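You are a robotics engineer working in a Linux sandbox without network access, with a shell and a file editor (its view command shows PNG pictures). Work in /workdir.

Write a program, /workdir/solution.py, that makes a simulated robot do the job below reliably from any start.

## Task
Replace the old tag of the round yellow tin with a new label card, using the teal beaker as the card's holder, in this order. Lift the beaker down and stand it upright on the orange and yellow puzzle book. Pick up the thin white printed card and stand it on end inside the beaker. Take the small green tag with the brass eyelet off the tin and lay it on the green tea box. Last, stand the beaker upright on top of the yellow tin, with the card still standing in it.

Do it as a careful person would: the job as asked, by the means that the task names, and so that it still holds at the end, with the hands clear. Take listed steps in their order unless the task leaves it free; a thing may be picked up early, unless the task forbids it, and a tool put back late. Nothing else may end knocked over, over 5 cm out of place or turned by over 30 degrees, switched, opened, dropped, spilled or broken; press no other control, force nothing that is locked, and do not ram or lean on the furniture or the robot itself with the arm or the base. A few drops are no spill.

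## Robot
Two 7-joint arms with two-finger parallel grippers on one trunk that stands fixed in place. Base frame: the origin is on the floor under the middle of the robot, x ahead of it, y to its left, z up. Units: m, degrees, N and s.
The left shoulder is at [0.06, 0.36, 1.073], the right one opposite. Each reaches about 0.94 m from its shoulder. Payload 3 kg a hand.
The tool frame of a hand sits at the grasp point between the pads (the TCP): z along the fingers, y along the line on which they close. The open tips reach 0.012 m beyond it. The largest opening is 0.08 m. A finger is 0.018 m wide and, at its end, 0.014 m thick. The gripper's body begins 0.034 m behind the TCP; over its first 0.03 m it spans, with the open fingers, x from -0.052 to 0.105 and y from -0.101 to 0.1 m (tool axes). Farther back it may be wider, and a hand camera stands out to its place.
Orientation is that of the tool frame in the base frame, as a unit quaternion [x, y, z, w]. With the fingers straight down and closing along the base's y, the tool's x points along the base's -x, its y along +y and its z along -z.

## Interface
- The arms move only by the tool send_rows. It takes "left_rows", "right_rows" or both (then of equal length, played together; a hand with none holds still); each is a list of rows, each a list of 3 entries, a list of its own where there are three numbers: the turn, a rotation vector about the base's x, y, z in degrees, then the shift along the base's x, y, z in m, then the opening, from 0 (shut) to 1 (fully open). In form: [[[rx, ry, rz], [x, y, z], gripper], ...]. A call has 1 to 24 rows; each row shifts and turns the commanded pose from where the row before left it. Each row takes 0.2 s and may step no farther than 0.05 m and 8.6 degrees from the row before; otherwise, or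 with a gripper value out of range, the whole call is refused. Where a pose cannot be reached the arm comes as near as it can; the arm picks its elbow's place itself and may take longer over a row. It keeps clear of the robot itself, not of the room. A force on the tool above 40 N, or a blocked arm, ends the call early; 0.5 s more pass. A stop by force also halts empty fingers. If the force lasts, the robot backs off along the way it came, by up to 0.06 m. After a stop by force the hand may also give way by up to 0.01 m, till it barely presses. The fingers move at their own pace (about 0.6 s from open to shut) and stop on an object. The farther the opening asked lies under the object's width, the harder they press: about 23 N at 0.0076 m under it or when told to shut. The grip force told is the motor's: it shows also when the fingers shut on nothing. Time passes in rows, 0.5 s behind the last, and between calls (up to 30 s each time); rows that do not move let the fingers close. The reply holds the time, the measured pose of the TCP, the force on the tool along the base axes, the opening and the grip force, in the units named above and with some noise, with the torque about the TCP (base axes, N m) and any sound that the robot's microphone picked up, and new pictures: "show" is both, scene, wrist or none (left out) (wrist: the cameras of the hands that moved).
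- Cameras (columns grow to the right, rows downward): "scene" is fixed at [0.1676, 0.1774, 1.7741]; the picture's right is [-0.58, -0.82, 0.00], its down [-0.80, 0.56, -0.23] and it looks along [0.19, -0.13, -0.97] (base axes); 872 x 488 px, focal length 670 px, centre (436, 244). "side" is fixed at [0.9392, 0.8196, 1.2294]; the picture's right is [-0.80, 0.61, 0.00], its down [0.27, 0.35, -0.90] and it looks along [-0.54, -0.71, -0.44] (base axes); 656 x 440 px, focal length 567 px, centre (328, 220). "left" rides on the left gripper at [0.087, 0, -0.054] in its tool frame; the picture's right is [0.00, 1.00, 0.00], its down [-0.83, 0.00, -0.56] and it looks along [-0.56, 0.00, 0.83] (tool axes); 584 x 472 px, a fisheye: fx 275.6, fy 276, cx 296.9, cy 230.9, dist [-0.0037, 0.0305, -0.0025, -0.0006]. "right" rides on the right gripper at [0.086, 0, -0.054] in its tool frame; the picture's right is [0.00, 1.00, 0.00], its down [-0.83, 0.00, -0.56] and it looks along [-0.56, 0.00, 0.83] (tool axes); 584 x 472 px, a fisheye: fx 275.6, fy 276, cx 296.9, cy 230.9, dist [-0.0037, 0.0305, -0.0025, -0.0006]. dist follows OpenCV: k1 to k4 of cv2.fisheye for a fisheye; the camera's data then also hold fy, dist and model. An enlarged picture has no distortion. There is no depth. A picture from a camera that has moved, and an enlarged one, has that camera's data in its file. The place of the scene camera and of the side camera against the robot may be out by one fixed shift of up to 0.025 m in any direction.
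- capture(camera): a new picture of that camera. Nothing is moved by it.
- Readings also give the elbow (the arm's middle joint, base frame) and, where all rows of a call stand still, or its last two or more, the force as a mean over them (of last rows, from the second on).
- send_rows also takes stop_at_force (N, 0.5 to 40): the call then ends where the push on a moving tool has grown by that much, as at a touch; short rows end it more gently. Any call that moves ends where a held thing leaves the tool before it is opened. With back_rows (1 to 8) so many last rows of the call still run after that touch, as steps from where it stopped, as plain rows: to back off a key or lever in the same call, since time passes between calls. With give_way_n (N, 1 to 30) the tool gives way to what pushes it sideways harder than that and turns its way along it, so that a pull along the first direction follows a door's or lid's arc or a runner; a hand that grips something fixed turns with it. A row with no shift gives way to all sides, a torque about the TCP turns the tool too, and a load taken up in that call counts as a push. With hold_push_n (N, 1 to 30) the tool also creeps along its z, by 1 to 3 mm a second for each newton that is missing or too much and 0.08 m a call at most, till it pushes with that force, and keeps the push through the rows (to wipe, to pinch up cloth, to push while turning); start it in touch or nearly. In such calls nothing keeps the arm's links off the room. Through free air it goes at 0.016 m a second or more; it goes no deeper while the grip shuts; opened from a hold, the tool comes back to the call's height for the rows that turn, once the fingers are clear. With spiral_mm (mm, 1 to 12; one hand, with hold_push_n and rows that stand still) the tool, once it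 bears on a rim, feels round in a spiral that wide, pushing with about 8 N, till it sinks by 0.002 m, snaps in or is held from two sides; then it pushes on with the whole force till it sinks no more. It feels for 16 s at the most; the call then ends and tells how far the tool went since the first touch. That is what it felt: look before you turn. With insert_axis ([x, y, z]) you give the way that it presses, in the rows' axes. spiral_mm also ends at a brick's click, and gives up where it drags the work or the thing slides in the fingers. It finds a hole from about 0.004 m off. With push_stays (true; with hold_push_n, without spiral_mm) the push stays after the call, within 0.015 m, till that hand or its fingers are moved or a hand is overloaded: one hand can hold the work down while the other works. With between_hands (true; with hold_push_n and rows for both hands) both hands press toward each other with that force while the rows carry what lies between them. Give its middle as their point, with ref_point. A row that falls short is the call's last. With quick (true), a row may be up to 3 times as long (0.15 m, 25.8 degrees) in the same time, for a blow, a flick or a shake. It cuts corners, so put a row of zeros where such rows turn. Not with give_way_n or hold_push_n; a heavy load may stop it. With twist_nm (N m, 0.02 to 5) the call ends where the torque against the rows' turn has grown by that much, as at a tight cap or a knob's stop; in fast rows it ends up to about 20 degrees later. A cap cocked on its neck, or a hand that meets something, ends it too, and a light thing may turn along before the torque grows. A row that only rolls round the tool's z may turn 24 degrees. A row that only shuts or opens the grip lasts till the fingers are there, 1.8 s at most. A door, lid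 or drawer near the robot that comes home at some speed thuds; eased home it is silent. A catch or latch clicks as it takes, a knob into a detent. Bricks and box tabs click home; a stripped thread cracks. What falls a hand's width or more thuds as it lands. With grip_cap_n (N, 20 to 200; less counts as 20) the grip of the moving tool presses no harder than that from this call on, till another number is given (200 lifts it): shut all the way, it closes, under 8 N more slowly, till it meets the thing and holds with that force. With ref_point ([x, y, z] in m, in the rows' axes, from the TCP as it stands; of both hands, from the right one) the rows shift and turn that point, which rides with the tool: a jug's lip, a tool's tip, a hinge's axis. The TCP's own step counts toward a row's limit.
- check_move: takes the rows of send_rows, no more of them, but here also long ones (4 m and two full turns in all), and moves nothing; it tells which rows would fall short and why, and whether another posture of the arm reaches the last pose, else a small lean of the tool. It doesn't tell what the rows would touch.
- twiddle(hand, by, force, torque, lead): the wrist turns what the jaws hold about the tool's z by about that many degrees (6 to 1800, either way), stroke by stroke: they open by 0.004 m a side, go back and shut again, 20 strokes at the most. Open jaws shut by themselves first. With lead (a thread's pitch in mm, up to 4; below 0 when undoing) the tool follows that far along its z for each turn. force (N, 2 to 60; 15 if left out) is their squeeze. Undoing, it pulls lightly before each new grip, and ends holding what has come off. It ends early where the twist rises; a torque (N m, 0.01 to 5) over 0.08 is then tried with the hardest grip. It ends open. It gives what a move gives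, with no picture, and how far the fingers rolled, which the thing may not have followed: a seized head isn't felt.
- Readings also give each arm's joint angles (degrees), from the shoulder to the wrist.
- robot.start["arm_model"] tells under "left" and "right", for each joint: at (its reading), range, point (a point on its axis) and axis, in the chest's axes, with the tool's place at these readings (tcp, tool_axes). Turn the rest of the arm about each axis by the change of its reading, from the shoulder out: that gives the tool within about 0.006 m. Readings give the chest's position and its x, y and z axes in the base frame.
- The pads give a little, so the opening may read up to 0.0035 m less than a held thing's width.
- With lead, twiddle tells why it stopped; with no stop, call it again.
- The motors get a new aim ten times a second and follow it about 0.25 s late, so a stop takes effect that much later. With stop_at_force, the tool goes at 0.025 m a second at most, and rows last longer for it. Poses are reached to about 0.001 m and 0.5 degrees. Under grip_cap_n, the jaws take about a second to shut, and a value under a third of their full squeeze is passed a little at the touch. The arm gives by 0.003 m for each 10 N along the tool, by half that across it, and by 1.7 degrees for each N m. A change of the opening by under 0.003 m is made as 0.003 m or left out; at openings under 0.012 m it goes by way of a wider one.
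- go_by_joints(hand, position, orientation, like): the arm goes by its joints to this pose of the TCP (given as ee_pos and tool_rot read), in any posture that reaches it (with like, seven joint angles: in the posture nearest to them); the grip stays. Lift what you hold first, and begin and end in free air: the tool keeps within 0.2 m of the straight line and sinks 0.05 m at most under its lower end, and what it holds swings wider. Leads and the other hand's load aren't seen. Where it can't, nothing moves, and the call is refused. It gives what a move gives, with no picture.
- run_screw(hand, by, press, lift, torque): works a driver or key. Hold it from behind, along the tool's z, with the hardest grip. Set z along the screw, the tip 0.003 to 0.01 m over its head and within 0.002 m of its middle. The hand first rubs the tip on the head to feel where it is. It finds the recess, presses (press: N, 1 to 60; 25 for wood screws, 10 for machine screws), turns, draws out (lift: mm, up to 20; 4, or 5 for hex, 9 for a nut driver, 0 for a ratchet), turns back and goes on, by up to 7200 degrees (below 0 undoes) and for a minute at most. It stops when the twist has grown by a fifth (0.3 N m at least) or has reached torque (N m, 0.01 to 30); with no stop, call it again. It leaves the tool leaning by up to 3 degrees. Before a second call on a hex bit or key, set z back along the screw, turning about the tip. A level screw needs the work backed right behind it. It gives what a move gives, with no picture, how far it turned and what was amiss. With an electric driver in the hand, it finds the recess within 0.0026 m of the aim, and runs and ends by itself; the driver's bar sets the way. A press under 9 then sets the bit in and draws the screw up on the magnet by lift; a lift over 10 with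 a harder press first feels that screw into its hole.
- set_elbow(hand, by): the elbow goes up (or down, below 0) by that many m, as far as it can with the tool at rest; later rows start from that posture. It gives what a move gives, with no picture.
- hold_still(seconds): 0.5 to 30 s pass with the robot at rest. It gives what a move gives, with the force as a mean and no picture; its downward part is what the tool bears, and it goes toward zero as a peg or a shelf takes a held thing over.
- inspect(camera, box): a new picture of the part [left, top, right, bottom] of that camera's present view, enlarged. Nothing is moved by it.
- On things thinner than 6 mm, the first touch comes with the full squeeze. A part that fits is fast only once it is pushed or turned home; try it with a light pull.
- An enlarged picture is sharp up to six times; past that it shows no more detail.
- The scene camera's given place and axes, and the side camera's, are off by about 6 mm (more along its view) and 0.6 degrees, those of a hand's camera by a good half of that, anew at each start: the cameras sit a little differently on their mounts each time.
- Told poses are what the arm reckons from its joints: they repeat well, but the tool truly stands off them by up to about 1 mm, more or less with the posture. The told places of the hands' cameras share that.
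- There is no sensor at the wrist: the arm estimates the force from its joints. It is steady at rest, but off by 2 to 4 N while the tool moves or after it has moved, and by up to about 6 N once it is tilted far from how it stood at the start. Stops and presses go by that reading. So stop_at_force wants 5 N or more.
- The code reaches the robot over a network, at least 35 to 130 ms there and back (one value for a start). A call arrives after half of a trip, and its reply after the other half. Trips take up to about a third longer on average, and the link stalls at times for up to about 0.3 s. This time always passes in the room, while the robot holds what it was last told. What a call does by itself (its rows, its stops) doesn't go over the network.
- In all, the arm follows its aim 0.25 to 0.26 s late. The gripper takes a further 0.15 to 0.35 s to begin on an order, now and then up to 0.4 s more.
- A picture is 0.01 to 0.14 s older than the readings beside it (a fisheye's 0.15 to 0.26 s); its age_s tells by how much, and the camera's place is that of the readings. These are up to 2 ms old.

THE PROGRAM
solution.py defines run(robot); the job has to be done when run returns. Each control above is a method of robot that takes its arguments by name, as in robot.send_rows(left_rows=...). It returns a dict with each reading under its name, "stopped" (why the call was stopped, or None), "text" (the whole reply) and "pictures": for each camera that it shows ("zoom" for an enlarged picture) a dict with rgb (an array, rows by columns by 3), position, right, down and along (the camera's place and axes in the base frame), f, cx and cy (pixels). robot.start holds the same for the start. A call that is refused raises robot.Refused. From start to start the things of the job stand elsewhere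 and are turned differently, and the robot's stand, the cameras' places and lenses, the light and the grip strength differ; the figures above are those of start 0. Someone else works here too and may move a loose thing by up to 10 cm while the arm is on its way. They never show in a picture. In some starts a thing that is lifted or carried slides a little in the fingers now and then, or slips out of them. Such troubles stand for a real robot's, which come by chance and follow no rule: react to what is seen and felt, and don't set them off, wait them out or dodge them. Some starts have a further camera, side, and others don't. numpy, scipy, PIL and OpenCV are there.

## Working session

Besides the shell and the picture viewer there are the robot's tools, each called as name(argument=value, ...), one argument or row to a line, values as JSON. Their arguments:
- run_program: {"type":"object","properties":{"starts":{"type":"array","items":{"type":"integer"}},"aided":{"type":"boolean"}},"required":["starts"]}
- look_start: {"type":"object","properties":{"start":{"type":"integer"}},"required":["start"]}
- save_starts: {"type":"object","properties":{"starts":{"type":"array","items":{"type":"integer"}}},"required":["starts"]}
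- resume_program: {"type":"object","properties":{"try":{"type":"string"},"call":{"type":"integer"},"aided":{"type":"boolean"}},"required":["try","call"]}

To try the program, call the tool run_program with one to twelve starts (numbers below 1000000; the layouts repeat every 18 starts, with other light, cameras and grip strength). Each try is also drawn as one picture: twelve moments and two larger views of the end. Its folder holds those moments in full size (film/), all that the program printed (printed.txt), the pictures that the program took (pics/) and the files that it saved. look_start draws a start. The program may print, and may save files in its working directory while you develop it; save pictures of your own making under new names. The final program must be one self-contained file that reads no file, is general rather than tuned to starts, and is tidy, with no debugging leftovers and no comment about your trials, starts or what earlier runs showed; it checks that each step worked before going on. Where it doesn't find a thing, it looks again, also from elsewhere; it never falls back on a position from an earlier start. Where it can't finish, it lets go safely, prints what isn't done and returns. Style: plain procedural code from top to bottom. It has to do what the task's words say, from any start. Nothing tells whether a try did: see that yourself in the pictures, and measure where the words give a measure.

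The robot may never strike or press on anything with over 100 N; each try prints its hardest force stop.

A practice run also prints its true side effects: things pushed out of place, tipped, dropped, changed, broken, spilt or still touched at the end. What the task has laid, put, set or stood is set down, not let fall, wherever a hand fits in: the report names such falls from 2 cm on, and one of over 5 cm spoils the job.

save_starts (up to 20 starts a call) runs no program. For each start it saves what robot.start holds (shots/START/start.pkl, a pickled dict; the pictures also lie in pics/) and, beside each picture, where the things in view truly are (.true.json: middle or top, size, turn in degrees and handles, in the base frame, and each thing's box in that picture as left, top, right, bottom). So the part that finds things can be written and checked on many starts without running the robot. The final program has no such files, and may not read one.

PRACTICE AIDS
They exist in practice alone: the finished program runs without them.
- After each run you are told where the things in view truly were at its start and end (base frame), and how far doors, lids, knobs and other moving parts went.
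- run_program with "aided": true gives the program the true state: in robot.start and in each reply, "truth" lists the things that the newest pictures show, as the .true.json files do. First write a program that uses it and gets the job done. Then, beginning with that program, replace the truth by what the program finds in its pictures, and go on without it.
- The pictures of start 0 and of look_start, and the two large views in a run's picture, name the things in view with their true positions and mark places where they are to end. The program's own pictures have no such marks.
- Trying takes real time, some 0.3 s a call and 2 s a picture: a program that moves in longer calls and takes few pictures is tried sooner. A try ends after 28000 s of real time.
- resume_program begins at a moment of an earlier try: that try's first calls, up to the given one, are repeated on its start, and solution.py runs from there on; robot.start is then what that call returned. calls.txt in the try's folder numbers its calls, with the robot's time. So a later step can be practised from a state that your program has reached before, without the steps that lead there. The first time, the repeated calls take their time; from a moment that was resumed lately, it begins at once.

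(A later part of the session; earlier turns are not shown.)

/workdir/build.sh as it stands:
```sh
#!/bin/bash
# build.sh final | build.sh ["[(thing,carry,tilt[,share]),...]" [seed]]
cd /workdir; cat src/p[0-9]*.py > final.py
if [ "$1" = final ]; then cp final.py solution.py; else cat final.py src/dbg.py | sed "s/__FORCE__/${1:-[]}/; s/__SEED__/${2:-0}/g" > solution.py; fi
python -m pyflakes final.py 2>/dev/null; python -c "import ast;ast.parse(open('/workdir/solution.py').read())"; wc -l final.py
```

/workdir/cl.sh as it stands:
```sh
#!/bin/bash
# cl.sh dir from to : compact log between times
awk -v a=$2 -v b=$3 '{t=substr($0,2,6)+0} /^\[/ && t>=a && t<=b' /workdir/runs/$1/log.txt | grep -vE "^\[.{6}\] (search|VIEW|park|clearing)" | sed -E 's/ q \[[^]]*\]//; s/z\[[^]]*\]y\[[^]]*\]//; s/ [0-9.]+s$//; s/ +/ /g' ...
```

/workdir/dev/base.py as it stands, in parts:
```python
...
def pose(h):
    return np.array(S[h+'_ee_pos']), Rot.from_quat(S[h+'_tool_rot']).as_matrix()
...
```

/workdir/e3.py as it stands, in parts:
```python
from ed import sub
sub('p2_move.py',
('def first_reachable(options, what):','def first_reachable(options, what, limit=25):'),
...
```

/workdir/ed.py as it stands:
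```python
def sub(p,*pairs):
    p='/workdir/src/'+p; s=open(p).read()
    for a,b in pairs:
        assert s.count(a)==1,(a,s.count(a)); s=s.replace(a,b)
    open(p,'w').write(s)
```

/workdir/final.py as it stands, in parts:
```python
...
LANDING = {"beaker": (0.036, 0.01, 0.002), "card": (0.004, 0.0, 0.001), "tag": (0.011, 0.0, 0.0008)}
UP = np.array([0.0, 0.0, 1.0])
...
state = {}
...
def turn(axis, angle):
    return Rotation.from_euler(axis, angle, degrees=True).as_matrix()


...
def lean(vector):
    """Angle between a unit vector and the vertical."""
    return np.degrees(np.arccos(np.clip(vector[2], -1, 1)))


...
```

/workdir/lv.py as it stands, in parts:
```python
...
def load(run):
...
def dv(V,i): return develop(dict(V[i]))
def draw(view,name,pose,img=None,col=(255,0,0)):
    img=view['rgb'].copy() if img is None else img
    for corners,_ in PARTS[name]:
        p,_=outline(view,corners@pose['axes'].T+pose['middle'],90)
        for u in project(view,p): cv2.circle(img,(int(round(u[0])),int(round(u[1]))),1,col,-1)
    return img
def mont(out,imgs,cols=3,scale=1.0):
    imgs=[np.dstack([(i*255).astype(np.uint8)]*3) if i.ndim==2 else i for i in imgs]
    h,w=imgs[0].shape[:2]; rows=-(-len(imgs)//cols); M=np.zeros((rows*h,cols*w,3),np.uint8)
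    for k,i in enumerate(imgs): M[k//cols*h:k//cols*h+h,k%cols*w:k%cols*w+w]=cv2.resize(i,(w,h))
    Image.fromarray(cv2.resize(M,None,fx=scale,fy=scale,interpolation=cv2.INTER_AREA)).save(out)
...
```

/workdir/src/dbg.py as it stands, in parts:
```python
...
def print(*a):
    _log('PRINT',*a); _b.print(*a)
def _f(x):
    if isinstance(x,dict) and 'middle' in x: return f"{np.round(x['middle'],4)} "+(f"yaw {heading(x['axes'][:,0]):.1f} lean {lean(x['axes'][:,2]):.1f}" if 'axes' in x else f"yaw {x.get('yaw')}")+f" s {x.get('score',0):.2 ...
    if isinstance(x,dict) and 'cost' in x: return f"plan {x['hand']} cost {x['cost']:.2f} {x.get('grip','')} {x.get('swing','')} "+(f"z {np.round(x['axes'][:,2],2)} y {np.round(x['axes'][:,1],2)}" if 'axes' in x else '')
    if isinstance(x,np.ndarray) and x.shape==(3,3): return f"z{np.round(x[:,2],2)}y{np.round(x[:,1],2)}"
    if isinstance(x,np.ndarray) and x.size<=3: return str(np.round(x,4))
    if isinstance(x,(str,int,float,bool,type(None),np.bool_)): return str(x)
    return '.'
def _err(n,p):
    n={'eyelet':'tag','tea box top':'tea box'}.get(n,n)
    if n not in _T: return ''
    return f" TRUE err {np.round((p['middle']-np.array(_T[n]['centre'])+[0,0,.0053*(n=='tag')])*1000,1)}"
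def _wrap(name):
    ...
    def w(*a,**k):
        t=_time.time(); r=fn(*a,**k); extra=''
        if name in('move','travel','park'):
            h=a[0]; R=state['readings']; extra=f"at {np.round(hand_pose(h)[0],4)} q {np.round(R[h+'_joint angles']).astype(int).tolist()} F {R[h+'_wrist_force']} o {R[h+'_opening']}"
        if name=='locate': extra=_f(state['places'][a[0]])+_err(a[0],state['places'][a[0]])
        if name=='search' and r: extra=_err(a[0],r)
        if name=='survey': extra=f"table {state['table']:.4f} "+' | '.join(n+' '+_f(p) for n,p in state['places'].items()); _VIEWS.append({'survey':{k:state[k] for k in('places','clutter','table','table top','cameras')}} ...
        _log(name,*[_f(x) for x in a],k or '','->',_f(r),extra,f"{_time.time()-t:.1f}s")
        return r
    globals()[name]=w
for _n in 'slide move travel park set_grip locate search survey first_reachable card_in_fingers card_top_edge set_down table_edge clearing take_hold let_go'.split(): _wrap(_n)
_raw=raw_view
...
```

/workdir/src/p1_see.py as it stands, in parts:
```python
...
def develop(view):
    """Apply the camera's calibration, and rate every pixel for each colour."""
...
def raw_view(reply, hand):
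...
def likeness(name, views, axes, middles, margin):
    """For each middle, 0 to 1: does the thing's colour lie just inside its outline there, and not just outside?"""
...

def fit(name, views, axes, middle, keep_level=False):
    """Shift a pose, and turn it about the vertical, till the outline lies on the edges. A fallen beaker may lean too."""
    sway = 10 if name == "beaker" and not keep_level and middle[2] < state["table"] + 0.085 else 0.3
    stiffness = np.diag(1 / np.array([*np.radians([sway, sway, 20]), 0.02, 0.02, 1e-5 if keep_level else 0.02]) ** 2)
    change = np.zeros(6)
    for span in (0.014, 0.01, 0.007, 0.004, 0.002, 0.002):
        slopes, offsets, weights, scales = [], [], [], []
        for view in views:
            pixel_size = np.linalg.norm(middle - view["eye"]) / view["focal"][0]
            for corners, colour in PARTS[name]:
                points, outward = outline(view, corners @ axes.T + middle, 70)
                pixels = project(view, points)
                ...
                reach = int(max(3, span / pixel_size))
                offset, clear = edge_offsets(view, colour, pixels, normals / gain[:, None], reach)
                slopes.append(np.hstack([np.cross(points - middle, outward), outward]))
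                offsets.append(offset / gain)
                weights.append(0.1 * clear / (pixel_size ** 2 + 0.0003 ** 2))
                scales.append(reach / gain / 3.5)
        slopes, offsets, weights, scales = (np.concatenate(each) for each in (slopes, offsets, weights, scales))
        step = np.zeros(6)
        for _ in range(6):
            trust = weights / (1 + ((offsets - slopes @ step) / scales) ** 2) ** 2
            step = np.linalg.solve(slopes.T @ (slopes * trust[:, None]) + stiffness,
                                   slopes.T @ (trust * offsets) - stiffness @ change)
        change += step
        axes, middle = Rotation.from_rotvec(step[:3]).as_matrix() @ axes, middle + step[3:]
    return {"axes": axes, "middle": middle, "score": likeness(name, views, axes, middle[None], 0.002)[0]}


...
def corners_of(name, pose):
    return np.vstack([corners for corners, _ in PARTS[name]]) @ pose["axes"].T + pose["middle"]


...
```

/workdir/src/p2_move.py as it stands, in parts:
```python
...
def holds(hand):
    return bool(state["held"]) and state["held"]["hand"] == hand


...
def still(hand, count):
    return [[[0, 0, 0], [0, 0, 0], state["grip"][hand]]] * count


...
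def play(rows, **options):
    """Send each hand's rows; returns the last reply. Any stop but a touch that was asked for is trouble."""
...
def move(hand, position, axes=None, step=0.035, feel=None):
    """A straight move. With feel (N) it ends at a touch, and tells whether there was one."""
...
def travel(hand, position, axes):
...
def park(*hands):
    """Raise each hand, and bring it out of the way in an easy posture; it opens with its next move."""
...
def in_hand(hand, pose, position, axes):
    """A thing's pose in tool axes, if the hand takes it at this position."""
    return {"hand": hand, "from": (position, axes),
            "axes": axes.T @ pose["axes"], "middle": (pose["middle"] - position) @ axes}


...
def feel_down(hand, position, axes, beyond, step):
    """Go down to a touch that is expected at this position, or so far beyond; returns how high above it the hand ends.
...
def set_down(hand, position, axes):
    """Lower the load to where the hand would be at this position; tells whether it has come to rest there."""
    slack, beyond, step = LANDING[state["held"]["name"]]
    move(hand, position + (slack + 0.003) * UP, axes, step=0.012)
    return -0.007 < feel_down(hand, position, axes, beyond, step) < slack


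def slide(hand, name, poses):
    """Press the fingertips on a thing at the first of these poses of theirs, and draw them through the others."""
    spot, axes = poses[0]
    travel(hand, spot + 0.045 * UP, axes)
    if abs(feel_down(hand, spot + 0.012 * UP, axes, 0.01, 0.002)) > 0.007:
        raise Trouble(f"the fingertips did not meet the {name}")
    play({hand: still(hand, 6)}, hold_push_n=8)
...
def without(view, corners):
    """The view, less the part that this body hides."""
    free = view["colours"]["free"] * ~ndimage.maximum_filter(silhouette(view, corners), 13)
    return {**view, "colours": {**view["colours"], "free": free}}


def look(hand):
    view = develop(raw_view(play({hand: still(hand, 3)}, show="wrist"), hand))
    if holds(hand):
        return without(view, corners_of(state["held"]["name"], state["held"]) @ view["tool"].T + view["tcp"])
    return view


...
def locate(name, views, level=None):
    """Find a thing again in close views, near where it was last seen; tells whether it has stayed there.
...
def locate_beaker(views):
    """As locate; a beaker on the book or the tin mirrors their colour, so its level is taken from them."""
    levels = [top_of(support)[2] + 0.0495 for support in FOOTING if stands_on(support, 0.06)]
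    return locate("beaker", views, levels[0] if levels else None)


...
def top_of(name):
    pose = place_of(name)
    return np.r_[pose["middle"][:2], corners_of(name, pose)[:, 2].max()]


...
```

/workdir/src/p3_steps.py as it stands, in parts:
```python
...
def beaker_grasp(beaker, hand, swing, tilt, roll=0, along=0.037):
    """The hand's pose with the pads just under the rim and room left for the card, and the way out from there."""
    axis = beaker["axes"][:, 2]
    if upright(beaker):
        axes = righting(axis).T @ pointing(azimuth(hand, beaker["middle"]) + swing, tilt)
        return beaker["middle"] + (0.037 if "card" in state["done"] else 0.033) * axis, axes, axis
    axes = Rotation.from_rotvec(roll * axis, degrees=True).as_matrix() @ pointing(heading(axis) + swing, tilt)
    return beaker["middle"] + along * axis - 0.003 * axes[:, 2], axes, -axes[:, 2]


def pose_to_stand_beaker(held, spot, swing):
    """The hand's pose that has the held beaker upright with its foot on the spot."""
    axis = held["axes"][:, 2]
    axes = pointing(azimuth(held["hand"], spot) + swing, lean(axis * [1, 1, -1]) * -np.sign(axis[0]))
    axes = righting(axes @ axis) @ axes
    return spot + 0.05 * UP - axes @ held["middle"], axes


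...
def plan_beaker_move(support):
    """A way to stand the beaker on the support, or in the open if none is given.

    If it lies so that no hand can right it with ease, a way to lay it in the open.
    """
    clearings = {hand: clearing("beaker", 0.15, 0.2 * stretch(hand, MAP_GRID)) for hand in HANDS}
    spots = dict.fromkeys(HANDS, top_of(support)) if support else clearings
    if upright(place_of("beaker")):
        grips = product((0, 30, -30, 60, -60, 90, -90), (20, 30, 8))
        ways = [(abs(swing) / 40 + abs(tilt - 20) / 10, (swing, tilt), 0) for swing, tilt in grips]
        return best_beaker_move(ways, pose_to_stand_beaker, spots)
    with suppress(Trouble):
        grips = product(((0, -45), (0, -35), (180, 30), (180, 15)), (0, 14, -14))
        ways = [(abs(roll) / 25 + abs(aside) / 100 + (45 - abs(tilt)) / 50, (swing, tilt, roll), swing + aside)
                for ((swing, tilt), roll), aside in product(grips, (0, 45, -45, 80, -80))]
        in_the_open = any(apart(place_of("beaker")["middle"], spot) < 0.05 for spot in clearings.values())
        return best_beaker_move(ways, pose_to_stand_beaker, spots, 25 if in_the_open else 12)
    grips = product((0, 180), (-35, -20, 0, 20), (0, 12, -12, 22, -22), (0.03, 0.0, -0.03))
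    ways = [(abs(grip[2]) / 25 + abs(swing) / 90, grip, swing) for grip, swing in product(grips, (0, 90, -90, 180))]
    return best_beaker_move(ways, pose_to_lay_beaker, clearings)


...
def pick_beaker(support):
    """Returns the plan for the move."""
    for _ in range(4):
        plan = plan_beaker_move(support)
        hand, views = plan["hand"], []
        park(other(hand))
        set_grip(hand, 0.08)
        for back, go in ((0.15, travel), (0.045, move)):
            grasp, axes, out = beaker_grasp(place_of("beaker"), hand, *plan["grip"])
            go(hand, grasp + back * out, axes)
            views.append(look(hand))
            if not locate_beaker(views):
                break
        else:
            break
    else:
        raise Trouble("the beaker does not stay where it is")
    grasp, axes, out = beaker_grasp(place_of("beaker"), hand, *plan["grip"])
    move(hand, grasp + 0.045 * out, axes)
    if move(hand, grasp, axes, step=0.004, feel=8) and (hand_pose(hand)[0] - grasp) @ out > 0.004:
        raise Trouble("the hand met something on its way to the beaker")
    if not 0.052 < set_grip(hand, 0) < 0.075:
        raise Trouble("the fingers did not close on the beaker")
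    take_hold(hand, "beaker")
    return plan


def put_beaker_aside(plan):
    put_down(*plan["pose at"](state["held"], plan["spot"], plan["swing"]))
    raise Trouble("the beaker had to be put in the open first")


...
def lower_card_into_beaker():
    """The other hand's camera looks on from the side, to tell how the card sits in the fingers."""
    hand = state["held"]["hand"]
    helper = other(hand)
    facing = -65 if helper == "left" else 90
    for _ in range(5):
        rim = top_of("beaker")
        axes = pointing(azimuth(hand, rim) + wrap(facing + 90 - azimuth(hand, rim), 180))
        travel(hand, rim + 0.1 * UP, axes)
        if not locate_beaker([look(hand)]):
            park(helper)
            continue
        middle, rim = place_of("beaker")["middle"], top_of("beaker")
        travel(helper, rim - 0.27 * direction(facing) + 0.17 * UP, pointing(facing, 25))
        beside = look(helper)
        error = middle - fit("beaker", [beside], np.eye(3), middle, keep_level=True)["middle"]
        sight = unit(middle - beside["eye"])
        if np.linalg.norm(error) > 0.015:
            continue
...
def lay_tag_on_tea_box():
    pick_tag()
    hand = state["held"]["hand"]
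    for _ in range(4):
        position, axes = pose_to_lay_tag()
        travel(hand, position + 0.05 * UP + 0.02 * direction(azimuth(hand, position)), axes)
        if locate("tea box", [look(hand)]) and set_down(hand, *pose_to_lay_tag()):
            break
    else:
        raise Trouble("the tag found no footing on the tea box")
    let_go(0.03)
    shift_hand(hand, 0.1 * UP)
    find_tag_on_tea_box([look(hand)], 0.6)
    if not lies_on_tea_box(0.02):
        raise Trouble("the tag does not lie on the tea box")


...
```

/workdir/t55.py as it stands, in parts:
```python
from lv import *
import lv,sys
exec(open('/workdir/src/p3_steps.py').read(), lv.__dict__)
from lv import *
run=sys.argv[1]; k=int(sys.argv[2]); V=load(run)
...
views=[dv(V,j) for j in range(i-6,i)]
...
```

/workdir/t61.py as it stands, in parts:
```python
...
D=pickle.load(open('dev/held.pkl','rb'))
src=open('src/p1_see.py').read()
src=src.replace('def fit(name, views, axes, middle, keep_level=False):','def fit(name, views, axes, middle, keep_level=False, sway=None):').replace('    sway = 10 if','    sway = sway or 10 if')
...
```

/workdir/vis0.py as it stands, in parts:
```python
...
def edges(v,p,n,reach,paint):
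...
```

```bash
cd /workdir && cp -r src src_run052 && python - <<'EOF'
from ed import sub
sub('p1_see.py',
('''def fit(name, views, axes, middle, keep_level=False):
    """Shift a pose, and turn it about the vertical, till the outline lies on the edges. A fallen beaker may lean too."""
    sway = 10 if name == "beaker" and not keep_level and middle[2] < state["table"] + 0.085 else 0.3
''','''def fit(name, views, axes, middle, keep_level=False, hanging=False):
    """Shift a pose, and turn it about the vertical, till the outline lies on the edges.

    A beaker that has fallen, or that hangs in the fingers, may lean too.
    """
    fallen = name == "beaker" and not keep_level and middle[2] < state["table"] + 0.085
    sway = 10 if fallen or hanging else 0.3
'''))
sub('p2_move.py',
('''def look(hand):
    view = develop(raw_view(play({hand: still(hand, 3)}, show="wrist"), hand))
    if holds(hand):
        return without(view, corners_of(state["held"]["name"], state["held"]) @ view["tool"].T + view["tcp"])
    return view
''','''def past_load(view):
    return without(view, corners_of(state["held"]["name"], state["held"]) @ view["tool"].T + view["tcp"])


def look(hand):
    return develop(raw_view(play({hand: still(hand, 3)}, show="wrist"), hand))
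'''))
sub('p3_steps.py',
('''        return beaker["middle"] + (0.037 if "card" in state["done"] else 0.033) * axis, axes, axis
''','''        grasp = beaker["middle"] + (0.037 if "card" in state["done"] else 0.033) * axis
        return (grasp, axes, axis) if tilt <= 30 else (grasp - 0.006 * axes[:, 2], axes, -axes[:, 2])
'''),
('''(20, 30, 8))''','''(20, 30, 8, 45, 55))'''),
('''def put_beaker_aside(plan):''','''def beaker_has_slid(view):
    """Does the picture show that it has slid or swung in the fingers? If so, note how it hangs now."""
    held, tcp, tool = state["held"], view["tcp"], view["tool"]
    guesses = [(swung @ held["axes"], tcp + swung @ (held["middle"] - drop * UP @ tool))
               for drop in (0, 0.015, 0.03) for swung in tool @ turn("y", [[0], [14], [-14], [28], [-28]])]
    seen = max((fit("beaker", [view], *guess, hanging=True) for guess in guesses), key=lambda pose: pose["score"])
    as_taken = likeness("beaker", [view], guesses[0][0], guesses[0][1][None], 0.002)[0]
    now = in_hand(held["hand"], seen, tcp, tool)
    foot_shift = now["middle"] - held["middle"] - 0.05 * (now["axes"] - held["axes"])[:, 2]
    if seen["score"] < max(0.65, as_taken + 0.3) or np.linalg.norm(foot_shift) < 0.008:
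        return False
    held.update(axes=now["axes"], middle=now["middle"])
    return True


def put_beaker_aside(plan):'''),
('''    for _ in range(4):
        position, axes = pose_to_stand_beaker(state["held"], top_of(support), plan["swing"])
        travel(hand, position + 0.05 * UP, axes)
        leaning = lean(-axes[:, 2])
        if leaning > 35 or locate(support, [look(hand)]):  # a hand that leans so far cannot see the support
''','''    for _ in range(6):
        position, axes = pose_to_stand_beaker(state["held"], top_of(support), plan["swing"])
        travel(hand, position + 0.05 * UP, axes)
        view, leaning = look(hand), lean(-axes[:, 2])
        if beaker_has_slid(view):
            continue
        if leaning > 35 or locate(support, [past_load(view)]):  # a hand that leans so far cannot see the support
'''),
('''        if not locate_beaker([look(hand)]):
            park(helper)''','''        if not locate_beaker([past_load(look(hand))]):
            park(helper)'''),
('''locate("tea box", [look(hand)])''','''locate("tea box", [past_load(look(hand))])'''))
sub('dbg.py',
("for _n in 'slide move","for _n in 'beaker_has_slid slide move"),
("        if name=='search' and r:","""        if name=='beaker_has_slid':
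            v=a[0]; H=state['held']; p={'axes':v['tool']@H['axes'],'middle':v['tcp']+v['tool']@H['middle']}
            extra=_f(p)+_err('beaker',p)+f" true tilt {_T.get('beaker',{}).get('tilt')}"
        if name=='search' and r:"""))
EOF
grep -n "look(" src/p[23]*.py; python - <<'EOF'
import re
s=open('/workdir/t55.py').read()
print(s[-260:])
EOF
python t55.py 052_start12 2 | tail -10; cat runs/052_start12/calls.txt | sed -n 120,130p | cut -c1-200; cat runs/052_start9/calls.txt | sed -n 112,130p | cut -c1-160
```

```text
src/p2_move.py:332:def look(hand):
src/p3_steps.py:106:        locate_beaker([look(hand)])
src/p3_steps.py:119:            views.append(look(hand))
src/p3_steps.py:164:        view, leaning = look(hand), lean(-axes[:, 2])
src/p3_steps.py:177:    view = look(hand)
src/p3_steps.py:199:    return look(hand)
src/p3_steps.py:300:        near = look(hand)
src/p3_steps.py:325:        if not locate_beaker([past_load(look(hand))]):
src/p3_steps.py:330:        beside = look(helper)
src/p3_steps.py:356:        edge = card_in_beaker(look(hand))
src/p3_steps.py:389:    card_in_beaker(look(hand))
src/p3_steps.py:411:        far = look(hand)
src/p3_steps.py:414:            if locate("tag", [far, look(hand)]):
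src/p3_steps.py:442:        if locate("tea box", [past_load(look(hand))]) and set_down(hand, *pose_to_lay_tag()):
src/p3_steps.py:448:    find_tag_on_tea_box([look(hand)], 0.6)
f fr(options,what,limit=25):
    for p in sorted(options,key=lambda p:p['cost'])[:8]: print(p['hand'],p.get('grip'),p.get('swing'),round(p['cost'],2))
    raise Trouble('x')
lv.first_reachable=fr
try: lv.plan_beaker_move('tin')
except Exception as e: print(e)

       [-0.30878574, -0.02481354,  0.9508079 ]]), 'middle': array([ 0.45715598, -0.32165022,  0.68515779]), 'score': np.float32(0.94842577)} {'name': 'picnic beaker', 'centre': [0.457, -0.322, 0.686], 'size': [0.07, 0.068, 0.1], 'yaw': -124.0, 'tilt': 18, 'foot_top_z': [0.623, 0.749]}
left (30, 55) 0 4.96
right (-30, 55) 0 5.0
left (30, 45) 0 5.14
right (-30, 45) 0 5.24
left (0, 45) 0 5.67
left (0, 55) 0 5.79
right (-60, 45) 0 6.82
right (-60, 55) 0 6.89
x
120 267.1 s send_rows
121 270.1 s send_rows
122 271.8 s send_rows
123 272.6 s send_rows
124 273.5 s send_rows
125 274.9 s send_rows
126 276.3 s send_rows
127 278.1 s send_rows
128 280.9 s go_by_joints
129 284.4 s send_rows
130 285.6 s send_rows
112 251.0 s go_by_joints
113 251.4 s check_move
114 251.5 s check_move
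115 253.0 s send_rows
116 258.4 s send_rows
117 260.6 s send_rows
118 261.8 s send_rows
119 263.2 s send_rows
120 264.3 s send_rows
121 265.3 s send_rows
122 268.2 s send_rows
123 269.9 s send_rows
124 270.7 s send_rows
125 276.1 s send_rows
126 277.2 s send_rows
127 278.2 s send_rows
128 281.5 s send_rows
129 282.8 s send_rows
130 283.9 s send_rows
```

```bash
cd /workdir && python - <<'EOF'
from ed import sub
sub('p2_move.py',
('''    """Lower the load to where the hand would be at this position; tells whether it has come to rest there."""
    slack, beyond, step = LANDING[state["held"]["name"]]
    move(hand, position + (slack + 0.003) * UP, axes, step=0.012)
    return -0.007 < feel_down(hand, position, axes, beyond, step) < slack
''','''    """Lower the load to where the hand would be at this position; tells whether it has come to rest there.

    A load that touches down much too early has slid in the fingers, and is noted as hanging that much lower.
    """
    held = state["held"]
    slack, beyond, step = LANDING[held["name"]]
    move(hand, position + (slack + 0.003) * UP, axes, step=0.012)
    height = feel_down(hand, position, axes, beyond, step)
    if 0.011 < height < slack:
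        held["middle"] = held["middle"] - height * UP @ axes
    return -0.007 < height < min(slack, 0.011)
'''))
EOF
./build.sh
```

```text
1482 final.py
```

resume_program(
  try="052_start12",
  call=124,
  aided=true,
)

```text
start 12: the program ran to its end; ended at 387 s after 41 calls; force stops 0; side effects: none; picture: runs/053_start12/film.png
truly, at the start (base frame, m): picnic beaker middle [0.48, 0.345, 0.755], turned -90.0 degrees; puzzle book middle [0.373, -0.324, 0.634], turned -82.0 degrees; code card middle [0.53, 0.125, 0.76], turned -90.0 degrees; tarp tab with an open eyelet middle [0.745, 0.151, 0.687], turned -90.0 degrees; tea box middle [0.48, 0.345, 0.667], turned -90.0 degrees; mint tin middle [0.745, 0.151, 0.655], turned -90.0 degrees
truly, at the end (base frame, m): picnic beaker middle [0.745, 0.15, 0.73], turned -115.0 degrees; puzzle book middle [0.373, -0.324, 0.634], turned -82.0 degrees; code card middle [0.747, 0.149, 0.735], turned -20.0 degrees; tarp tab with an open eyelet middle [0.48, 0.346, 0.712], turned -57.0 degrees; tea box middle [0.48, 0.345, 0.667], turned -90.0 degrees; mint tin middle [0.745, 0.151, 0.655], turned -90.0 degrees
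truly, parts that move: fan rotor turns from 0 (shut) to 360 (open) degrees: 0 at the start, 0 to 0 on the way, 0 at the end; fan speed key slides from 0 (shut) to 3 (open) mm: -0 at the start, -0 to -0 on the way, -0 at the end; speaker key slides from 0 (shut) to 3 (open) mm: -0 at the start, -0 to -0 on the way, -0 at the end
```

resume_program(
  try="052_start9",
  call=112,
  aided=true,
)

```text
start 9: the program ran to its end; ended at 362 s after 43 calls; force stops 0; side effects: none; picture: runs/054_start9/film.png
truly, at the start (base frame, m): picnic beaker middle [0.53, 0.395, 0.755], turned -90.0 degrees; puzzle book middle [0.423, -0.274, 0.634], turned -82.0 degrees; code card middle [0.58, 0.175, 0.76], turned -90.0 degrees; tarp tab with an open eyelet middle [0.795, 0.201, 0.687], turned -90.0 degrees; tea box middle [0.53, 0.395, 0.667], turned -90.0 degrees; mint tin middle [0.795, 0.201, 0.655], turned -90.0 degrees; fan rotor middle [0.871, -0.269, 0.996], turned to 0.0 degrees (shut 0.0, open 360.0); cordless fan middle [0.872, -0.263, 0.867], turned -98.0 degrees; speaker key middle [0.812, -0.015, 0.716], slid to -0.0 (shut 0.0, open 0.003); portable speaker middle [0.812, -0.015, 0.672], turned -98.0 degrees; candles box middle [0.58, 0.175, 0.695], turned -90.0 degrees; snack packet middle [0.506, -0.105, 0.64], turned -65.0 degrees
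truly, at the end (base frame, m): picnic beaker middle [0.792, 0.201, 0.73], turned -115.0 degrees; puzzle book middle [0.423, -0.274, 0.634], turned -82.0 degrees; code card middle [0.793, 0.2, 0.746], turned -7.0 degrees; tarp tab with an open eyelet middle [0.532, 0.396, 0.712], turned -91.0 degrees; tea box middle [0.53, 0.395, 0.667], turned -90.0 degrees; mint tin middle [0.795, 0.201, 0.655], turned -90.0 degrees
truly, parts that move: fan rotor turns from 0 (shut) to 360 (open) degrees: 0 at the start, 0 to 0 on the way, 0 at the end; speaker key slides from 0 (shut) to 3 (open) mm: -0 at the start, -0 to -0 on the way, -0 at the end; fan speed key slides from 0 (shut) to 3 (open) mm: -0 at the start, -0 to -0 on the way, -0 at the end
```

```bash
cd /workdir; ./cl.sh 053_start12 0 400 210 | tail -26; echo; ./cl.sh 054_start9 0 400 210 | tail -24
```

```text
[ 297.0] first_reachable . beaker 25 -> plan left cost 3.46 (30, 45) 0 
[ 328.0] set_grip left 0.08 -> 0.0799 
[ 335.5] travel left [ 0.4102 -0.2618 0.853 ] -> None at [ 0.4108 -0.2611 0.8527] F [0.4, 1.4, 1.7] o 0.0799
[ 336.8] locate beaker . None -> True [ 0.455 -0.3199 0.6866] yaw 0.5 lean 14.4 s 0.99 TRUE err [-2. 2.1 0.6]
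[ 338.1] move left [ 0.4418 -0.2966 0.7635] -> False at [ 0.4414 -0.2968 0.7643] F [0.8, 2.5, 0.3] o 0.0799
[ 339.4] locate beaker . None -> True [ 0.4559 -0.3204 0.6871] yaw 1.0 lean 17.9 s 0.99 TRUE err [-1.1 1.6 1.1]
[ 340.4] move left [ 0.4482 -0.2989 0.7653] -> False at [ 0.4481 -0.2998 0.765 ] F [0.4, 1.0, 0.0] o 0.0799
[ 343.4] move left [ 0.4649 -0.3164 0.7273] {'step': 0.004, 'feel': 8} -> False at [ 0.4648 -0.3162 0.7284] F [0.0, 1.9, 0.7] o 0.0799
[ 345.0] set_grip left 0 -> 0.0685 
[ 345.0] take_hold left beaker -> None 
[ 345.9] move left [ 0.4654 -0.3161 0.7587] -> False at [ 0.4647 -0.3159 0.7583] F [0.5, 0.3, -0.5] o 0.0685
[ 350.9] travel left [0.7394 0.152 0.8229] -> None at [0.7389 0.152 0.8228] F [1.9, 1.3, -0.3] o 0.068
[ 352.1] beaker_has_slid . -> False [0.743 0.1507 0.7801] yaw 14.8 lean 0.3 s 0.00 TRUE err [-2. -0.3 0.1] true tilt 0
[ 353.1] move left [0.7394 0.152 0.8119] {'step': 0.012} -> False at [0.7394 0.1519 0.8129] F [2.0, -0.4, 0.6] o 0.068
[ 353.1] STOP call 27 stopped in row 24 (left hand): touch l
[ 358.5] move left [0.7394 0.152 0.7629] {'step': 0.002, 'feel': 6} -> True at [0.7395 0.152 0.7732] F [1.6, 1.3, -0.3] o 0.068
[ 358.5] set_down left [0.7394 0.152 0.7729] -> True 
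[ 359.7] set_grip left 0.08 -> 0.0799 
[ 359.7] let_go 0.08 -> None 
[ 361.1] move left [0.7395 0.152 0.9131] -> False at [0.7397 0.1523 0.9127] F [3.7, 0.2, -2.3] o 0.0799
[ 362.5] move left [0.7436 0.1505 0.9057] -> False at [0.7437 0.1498 0.9068] F [1.4, 0.9, -1.5] o 0.0799
[ 363.8] locate beaker . 0.7297897575502786 -> True [0.7441 0.1504 0.7298] yaw -0.6 lean 0.0 s 0.93 TRUE err [-0.9 0.4 -0.2]
[ 363.8] locate tin . 0.6552878116981938 -> True [0.7454 0.1509 0.6553] yaw 0.3 lean 0.0 s 0.71 TRUE err [ 0.4 -0.1 0.3]
[ 363.8] locate beaker . 0.7297919445333002 -> True [0.744 0.1505 0.7298] yaw 0.1 lean 0.1 s 0.94 TRUE err [-1. 0.5 -0.2]
[ 363.8] card_top_edge . [0.744 0.1505 0.7298] yaw 0.1 lean 0.1 s 0.94 -> [0.7449 0.1501 0.7828] yaw 66.0 s 3.36 
[ 386.9] survey 1 -> None table 0.6303 book [ 0.3717 -0.324 0.6348] yaw -82.1 lean 0.0 s 0.91 | tin [0.7435 0.1501 0.6553] yaw -0.3 lean 0.0 s 0.62 | tea box [0.479 0.3449 0.6678] yaw 89.9 lean 0.0 s 0.70 | bea

[ 323.4] beaker_has_slid . -> False [0.7923 0.2019 0.7798] yaw 16.5 lean 0.3 s 0.00 TRUE err [ 1.3 -0.1 21.8] true tilt 3
[ 323.4] locate tin . -> True [0.7952 0.201 0.6562] yaw -2.1 lean 0.0 s 0.92 TRUE err [ 0.2 -0. 1.2]
[ 324.4] move left [0.7954 0.201 0.8075] {'step': 0.012} -> False at [0.7953 0.2005 0.8079] F [-0.4, -1.0, 0.2] o 0.0669
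[ 324.4] STOP call 24 stopped in row 12 (left hand): touch l
[ 327.4] move left [0.7954 0.201 0.7585] {'step': 0.002, 'feel': 6} -> True at [0.7961 0.2 0.7908] F [-0.9, -0.2, 0.0] o 0.0669
[ 327.4] STOP call 25 stopped in row 4 (left hand): touch li
[ 328.7] move left [0.7954 0.201 0.7585] {'step': 0.002, 'feel': 6} -> True at [0.7956 0.2003 0.7907] F [-0.5, -0.3, -0.3] o 0.0669
[ 328.7] set_down left [0.7954 0.201 0.7685] -> False 
[ 329.6] move left [0.7956 0.2003 0.8207] -> False at [0.7957 0.2006 0.8208] F [-0.4, -2.4, -0.1] o 0.0669
[ 330.3] travel left [0.7954 0.201 0.8407] -> None at [0.795 0.2008 0.8399] F [0.3, -0.9, -0.8] o 0.0669
[ 331.5] beaker_has_slid . -> False [0.7951 0.2007 0.7807] yaw 16.6 lean 0.1 s 0.00 TRUE err [ 1.1 -0.3 -0.3] true tilt 3
[ 331.5] locate tin . -> True [0.7958 0.2009 0.6548] yaw -2.1 lean 0.0 s 1.00 TRUE err [ 0.8 -0.1 -0.2]
[ 332.6] move left [0.796 0.2009 0.8283] {'step': 0.012} -> False at [0.7955 0.2011 0.8278] F [-0.7, -1.1, 0.2] o 0.0669
[ 332.6] STOP call 30 stopped in row 23 (left hand): touch l
[ 337.8] move left [0.796 0.2009 0.7793] {'step': 0.002, 'feel': 6} -> True at [0.7958 0.2007 0.7905] F [-0.7, -2.0, 0.5] o 0.0669
[ 337.8] set_down left [0.796 0.2009 0.7893] -> True 
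[ 338.9] set_grip left 0.08 -> 0.0798 
[ 338.9] let_go 0.08 -> None 
[ 340.3] move left [0.7958 0.2007 0.9305] -> False at [0.7958 0.2016 0.9305] F [0.3, -1.3, -1.0] o 0.0798
[ 341.5] locate beaker . 0.7293459902152192 -> True [0.7923 0.2009 0.7293] yaw 15.3 lean 0.3 s 0.96 TRUE err [ 0.3 -0.1 -0.7]
[ 341.5] locate tin . 0.654843791762982 -> True [0.7975 0.2012 0.6548] yaw -2.3 lean 0.0 s 0.54 TRUE err [ 2.5 0.2 -0.2]
[ 341.5] locate beaker . 0.7293464916259945 -> True [0.7923 0.2009 0.7293] yaw 15.5 lean 0.3 s 0.96 TRUE err [ 0.3 -0.1 -0.7]
[ 341.5] card_top_edge . [0.7923 0.2009 0.7293] yaw 15.5 lean 0.3 s 0.96 -> [0.8012 0.1929 0.7688] yaw 48.0 s 3.67 
[ 362.3] survey 1 -> None table 0.6296 book [ 0.4236 -0.2762 0.6341] yaw -81.7 lean 0.0 s 0.93 | tin [0.7928 0.201 0.6546] yaw -1.5 lean 0.0 s 0.64 | tea box [0.5279 0.3946 0.6671] yaw 89.8 lean 0.0 s 0.84 | be
```

```bash
cd /workdir && cat > t62.py <<'EOF'
from lv import *
import lv,sys
V=load(sys.argv[1]); ims=[]
for t in map(float,sys.argv[2:]):
    i=min((i for i,v in enumerate(V) if 't' in v),key=lambda i:abs(V[i]['t']-t)); v=dv(V,i)
    b=v['truth'].get('beaker'); tcp,tool=v['tcp'],v['tool']
    held={'axes':tool.T,'middle':(-0.037*UP)@tool}
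    guesses = [(swung @ held["axes"], tcp + swung @ (held["middle"] - drop * UP @ tool))
               for drop in (0, 0.015, 0.03) for swung in tool @ turn("y", [[0], [14], [-14], [28], [-28]])]
    P=[fit("beaker", [v], *guess, hanging=True) for guess in guesses]
    print(b, 'as taken',likeness("beaker", [v], guesses[0][0], guesses[0][1][None], 0.002)[0])
    for p in P: print('  ',np.round((p['middle']-b['centre'])*1000),round(lean(p['axes'][:,2]),1),round(p['score'],2))
    p=max(P,key=lambda p:p['score'])
    ims+=[draw(v,'beaker',{'axes':guesses[0][0],'middle':guesses[0][1]},draw(v,'beaker',p),(0,0,255)),v['colours']['green']]
mont('v/a.png',ims,cols=2,scale=1.0)
EOF
python t62.py 054_start9 323.4
```

```text
{'name': 'picnic beaker', 'centre': [0.791, 0.202, 0.758], 'size': [0.07, 0.068, 0.1], 'yaw': -115.0, 'tilt': 3, 'foot_top_z': [0.705, 0.81]} as taken 0.70224667
   [-2.  1.  4.] 3.9 1.0
   [-2.  1.  5.] 4.2 1.0
   [-2.  1.  4.] 3.4 1.0
   [-2.  1.  9.] 7.4 0.92
   [-2.  1.  2.] 1.2 1.0
   [-2.  1.  4.] 3.8 1.0
   [-2.  1.  4.] 4.2 1.0
   [-2.  1.  3.] 3.3 1.0
   [-2.  1.  6.] 5.9 1.0
   [-11.  -1.  -5.] 20.2 0.41
   [-2.  1.  3.] 3.6 1.0
   [ -2.   2. -20.] 14.8 0.44
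   [-1.  1.  2.] 2.6 1.0
   [-2.  1.  5.] 4.6 1.0
   [ -7.   2. -11.] 17.1 0.3
```

View /workdir/v/a.png

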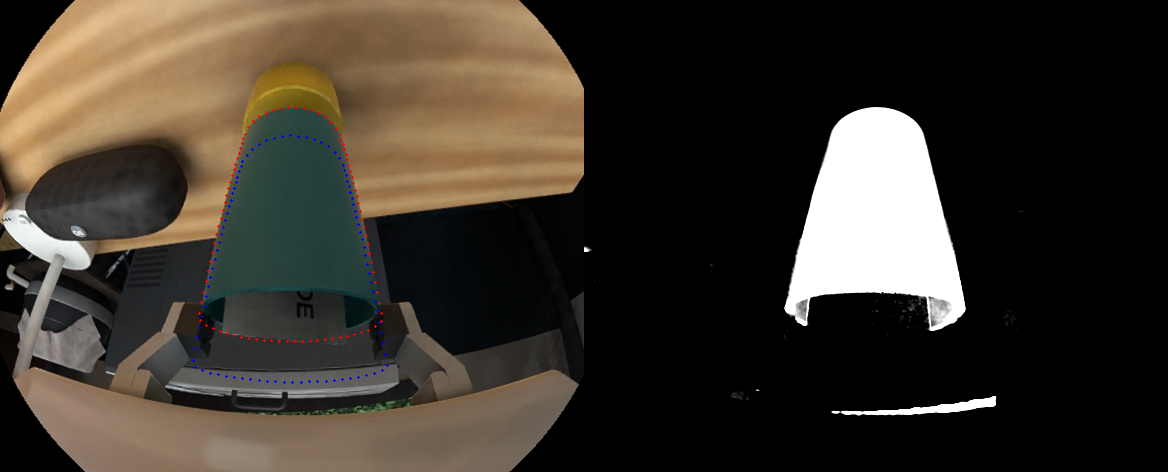

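```bash
cd /workdir && python - <<'EOF'
from ed import sub
sub('p3_steps.py',
('''def beaker_has_slid(view):
    """Does the picture show that it has slid or swung in the fingers? If so, note how it hangs now."""
''','''def beaker_has_slid(view, support):
    """Does the picture show that it has slid or swung in the fingers? If so, note how it hangs now."""
    doubt = 0.3 if support == "book" else 0.1  # over the book it mirrors the colours, which blurs its outline
'''),
('as_taken + 0.3)','as_taken + doubt)'),
('if beaker_has_slid(view):','if beaker_has_slid(view, support):'))
EOF
cat >> src/dbg.py <<'EOF'
EOF
sed -n 136,185p src/p3_steps.py; ./build.sh "[('beaker',2,35,0.15),('beaker',2,45,0.25),('beaker',2,20,0.1),('beaker',1,45,0.3),('card',1,0),('beaker',2,0,0.05)]" 13
```

```text
def beaker_has_slid(view, support):
    """Does the picture show that it has slid or swung in the fingers? If so, note how it hangs now."""
    doubt = 0.3 if support == "book" else 0.1  # over the book it mirrors the colours, which blurs its outline
    held, tcp, tool = state["held"], view["tcp"], view["tool"]
    guesses = [(swung @ held["axes"], tcp + swung @ (held["middle"] - drop * UP @ tool))
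               for drop in (0, 0.015, 0.03) for swung in tool @ turn("y", [[0], [14], [-14], [28], [-28]])]
    seen = max((fit("beaker", [view], *guess, hanging=True) for guess in guesses), key=lambda pose: pose["score"])
    as_taken = likeness("beaker", [view], guesses[0][0], guesses[0][1][None], 0.002)[0]
    now = in_hand(held["hand"], seen, tcp, tool)
    foot_shift = now["middle"] - held["middle"] - 0.05 * (now["axes"] - held["axes"])[:, 2]
    if seen["score"] < max(0.65, as_taken + doubt) or np.linalg.norm(foot_shift) < 0.008:
        return False
    held.update(axes=now["axes"], middle=now["middle"])
    return True


def put_beaker_aside(plan):
    put_down(*plan["pose at"](state["held"], plan["spot"], plan["swing"]))
    raise Trouble("the beaker had to be put in the open first")


def stand_beaker_on(support):
    plan = pick_beaker(support)
    hand = plan["hand"]
    if plan["pose at"] is pose_to_lay_beaker:
        put_beaker_aside(plan)
    for _ in range(6):
        position, axes = pose_to_stand_beaker(state["held"], top_of(support), plan["swing"])
        travel(hand, position + 0.05 * UP, axes)
        view, leaning = look(hand), lean(-axes[:, 2])
        if beaker_has_slid(view, support):
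            continue
        if leaning > 35 or locate(support, [past_load(view)]):  # a hand that leans so far cannot see the support
            position, axes = pose_to_stand_beaker(state["held"], top_of(support), plan["swing"])
            if set_down(hand, position, axes):
                break
    else:
        raise Trouble(f"the beaker found no footing on the {support}")
    let_go(0.08)
    shift_hand(hand, 0.14 * UP)
    if leaning > 25:
        move(hand, top_of("beaker") + 0.125 * UP, pointing(azimuth(hand, position), 20))
    view = look(hand)
    locate_beaker([view])
    with suppress(Trouble):
        locate(support, [without(view, corners_of("beaker", place_of("beaker")))], place_of(support)["middle"][2])
    if not stands_on(support, FOOTING[support]):
        raise Trouble(f"the beaker does not stand well on the {support}")
    if "card" in state["done"]:
        card_in_beaker(view)
1483 final.py
```

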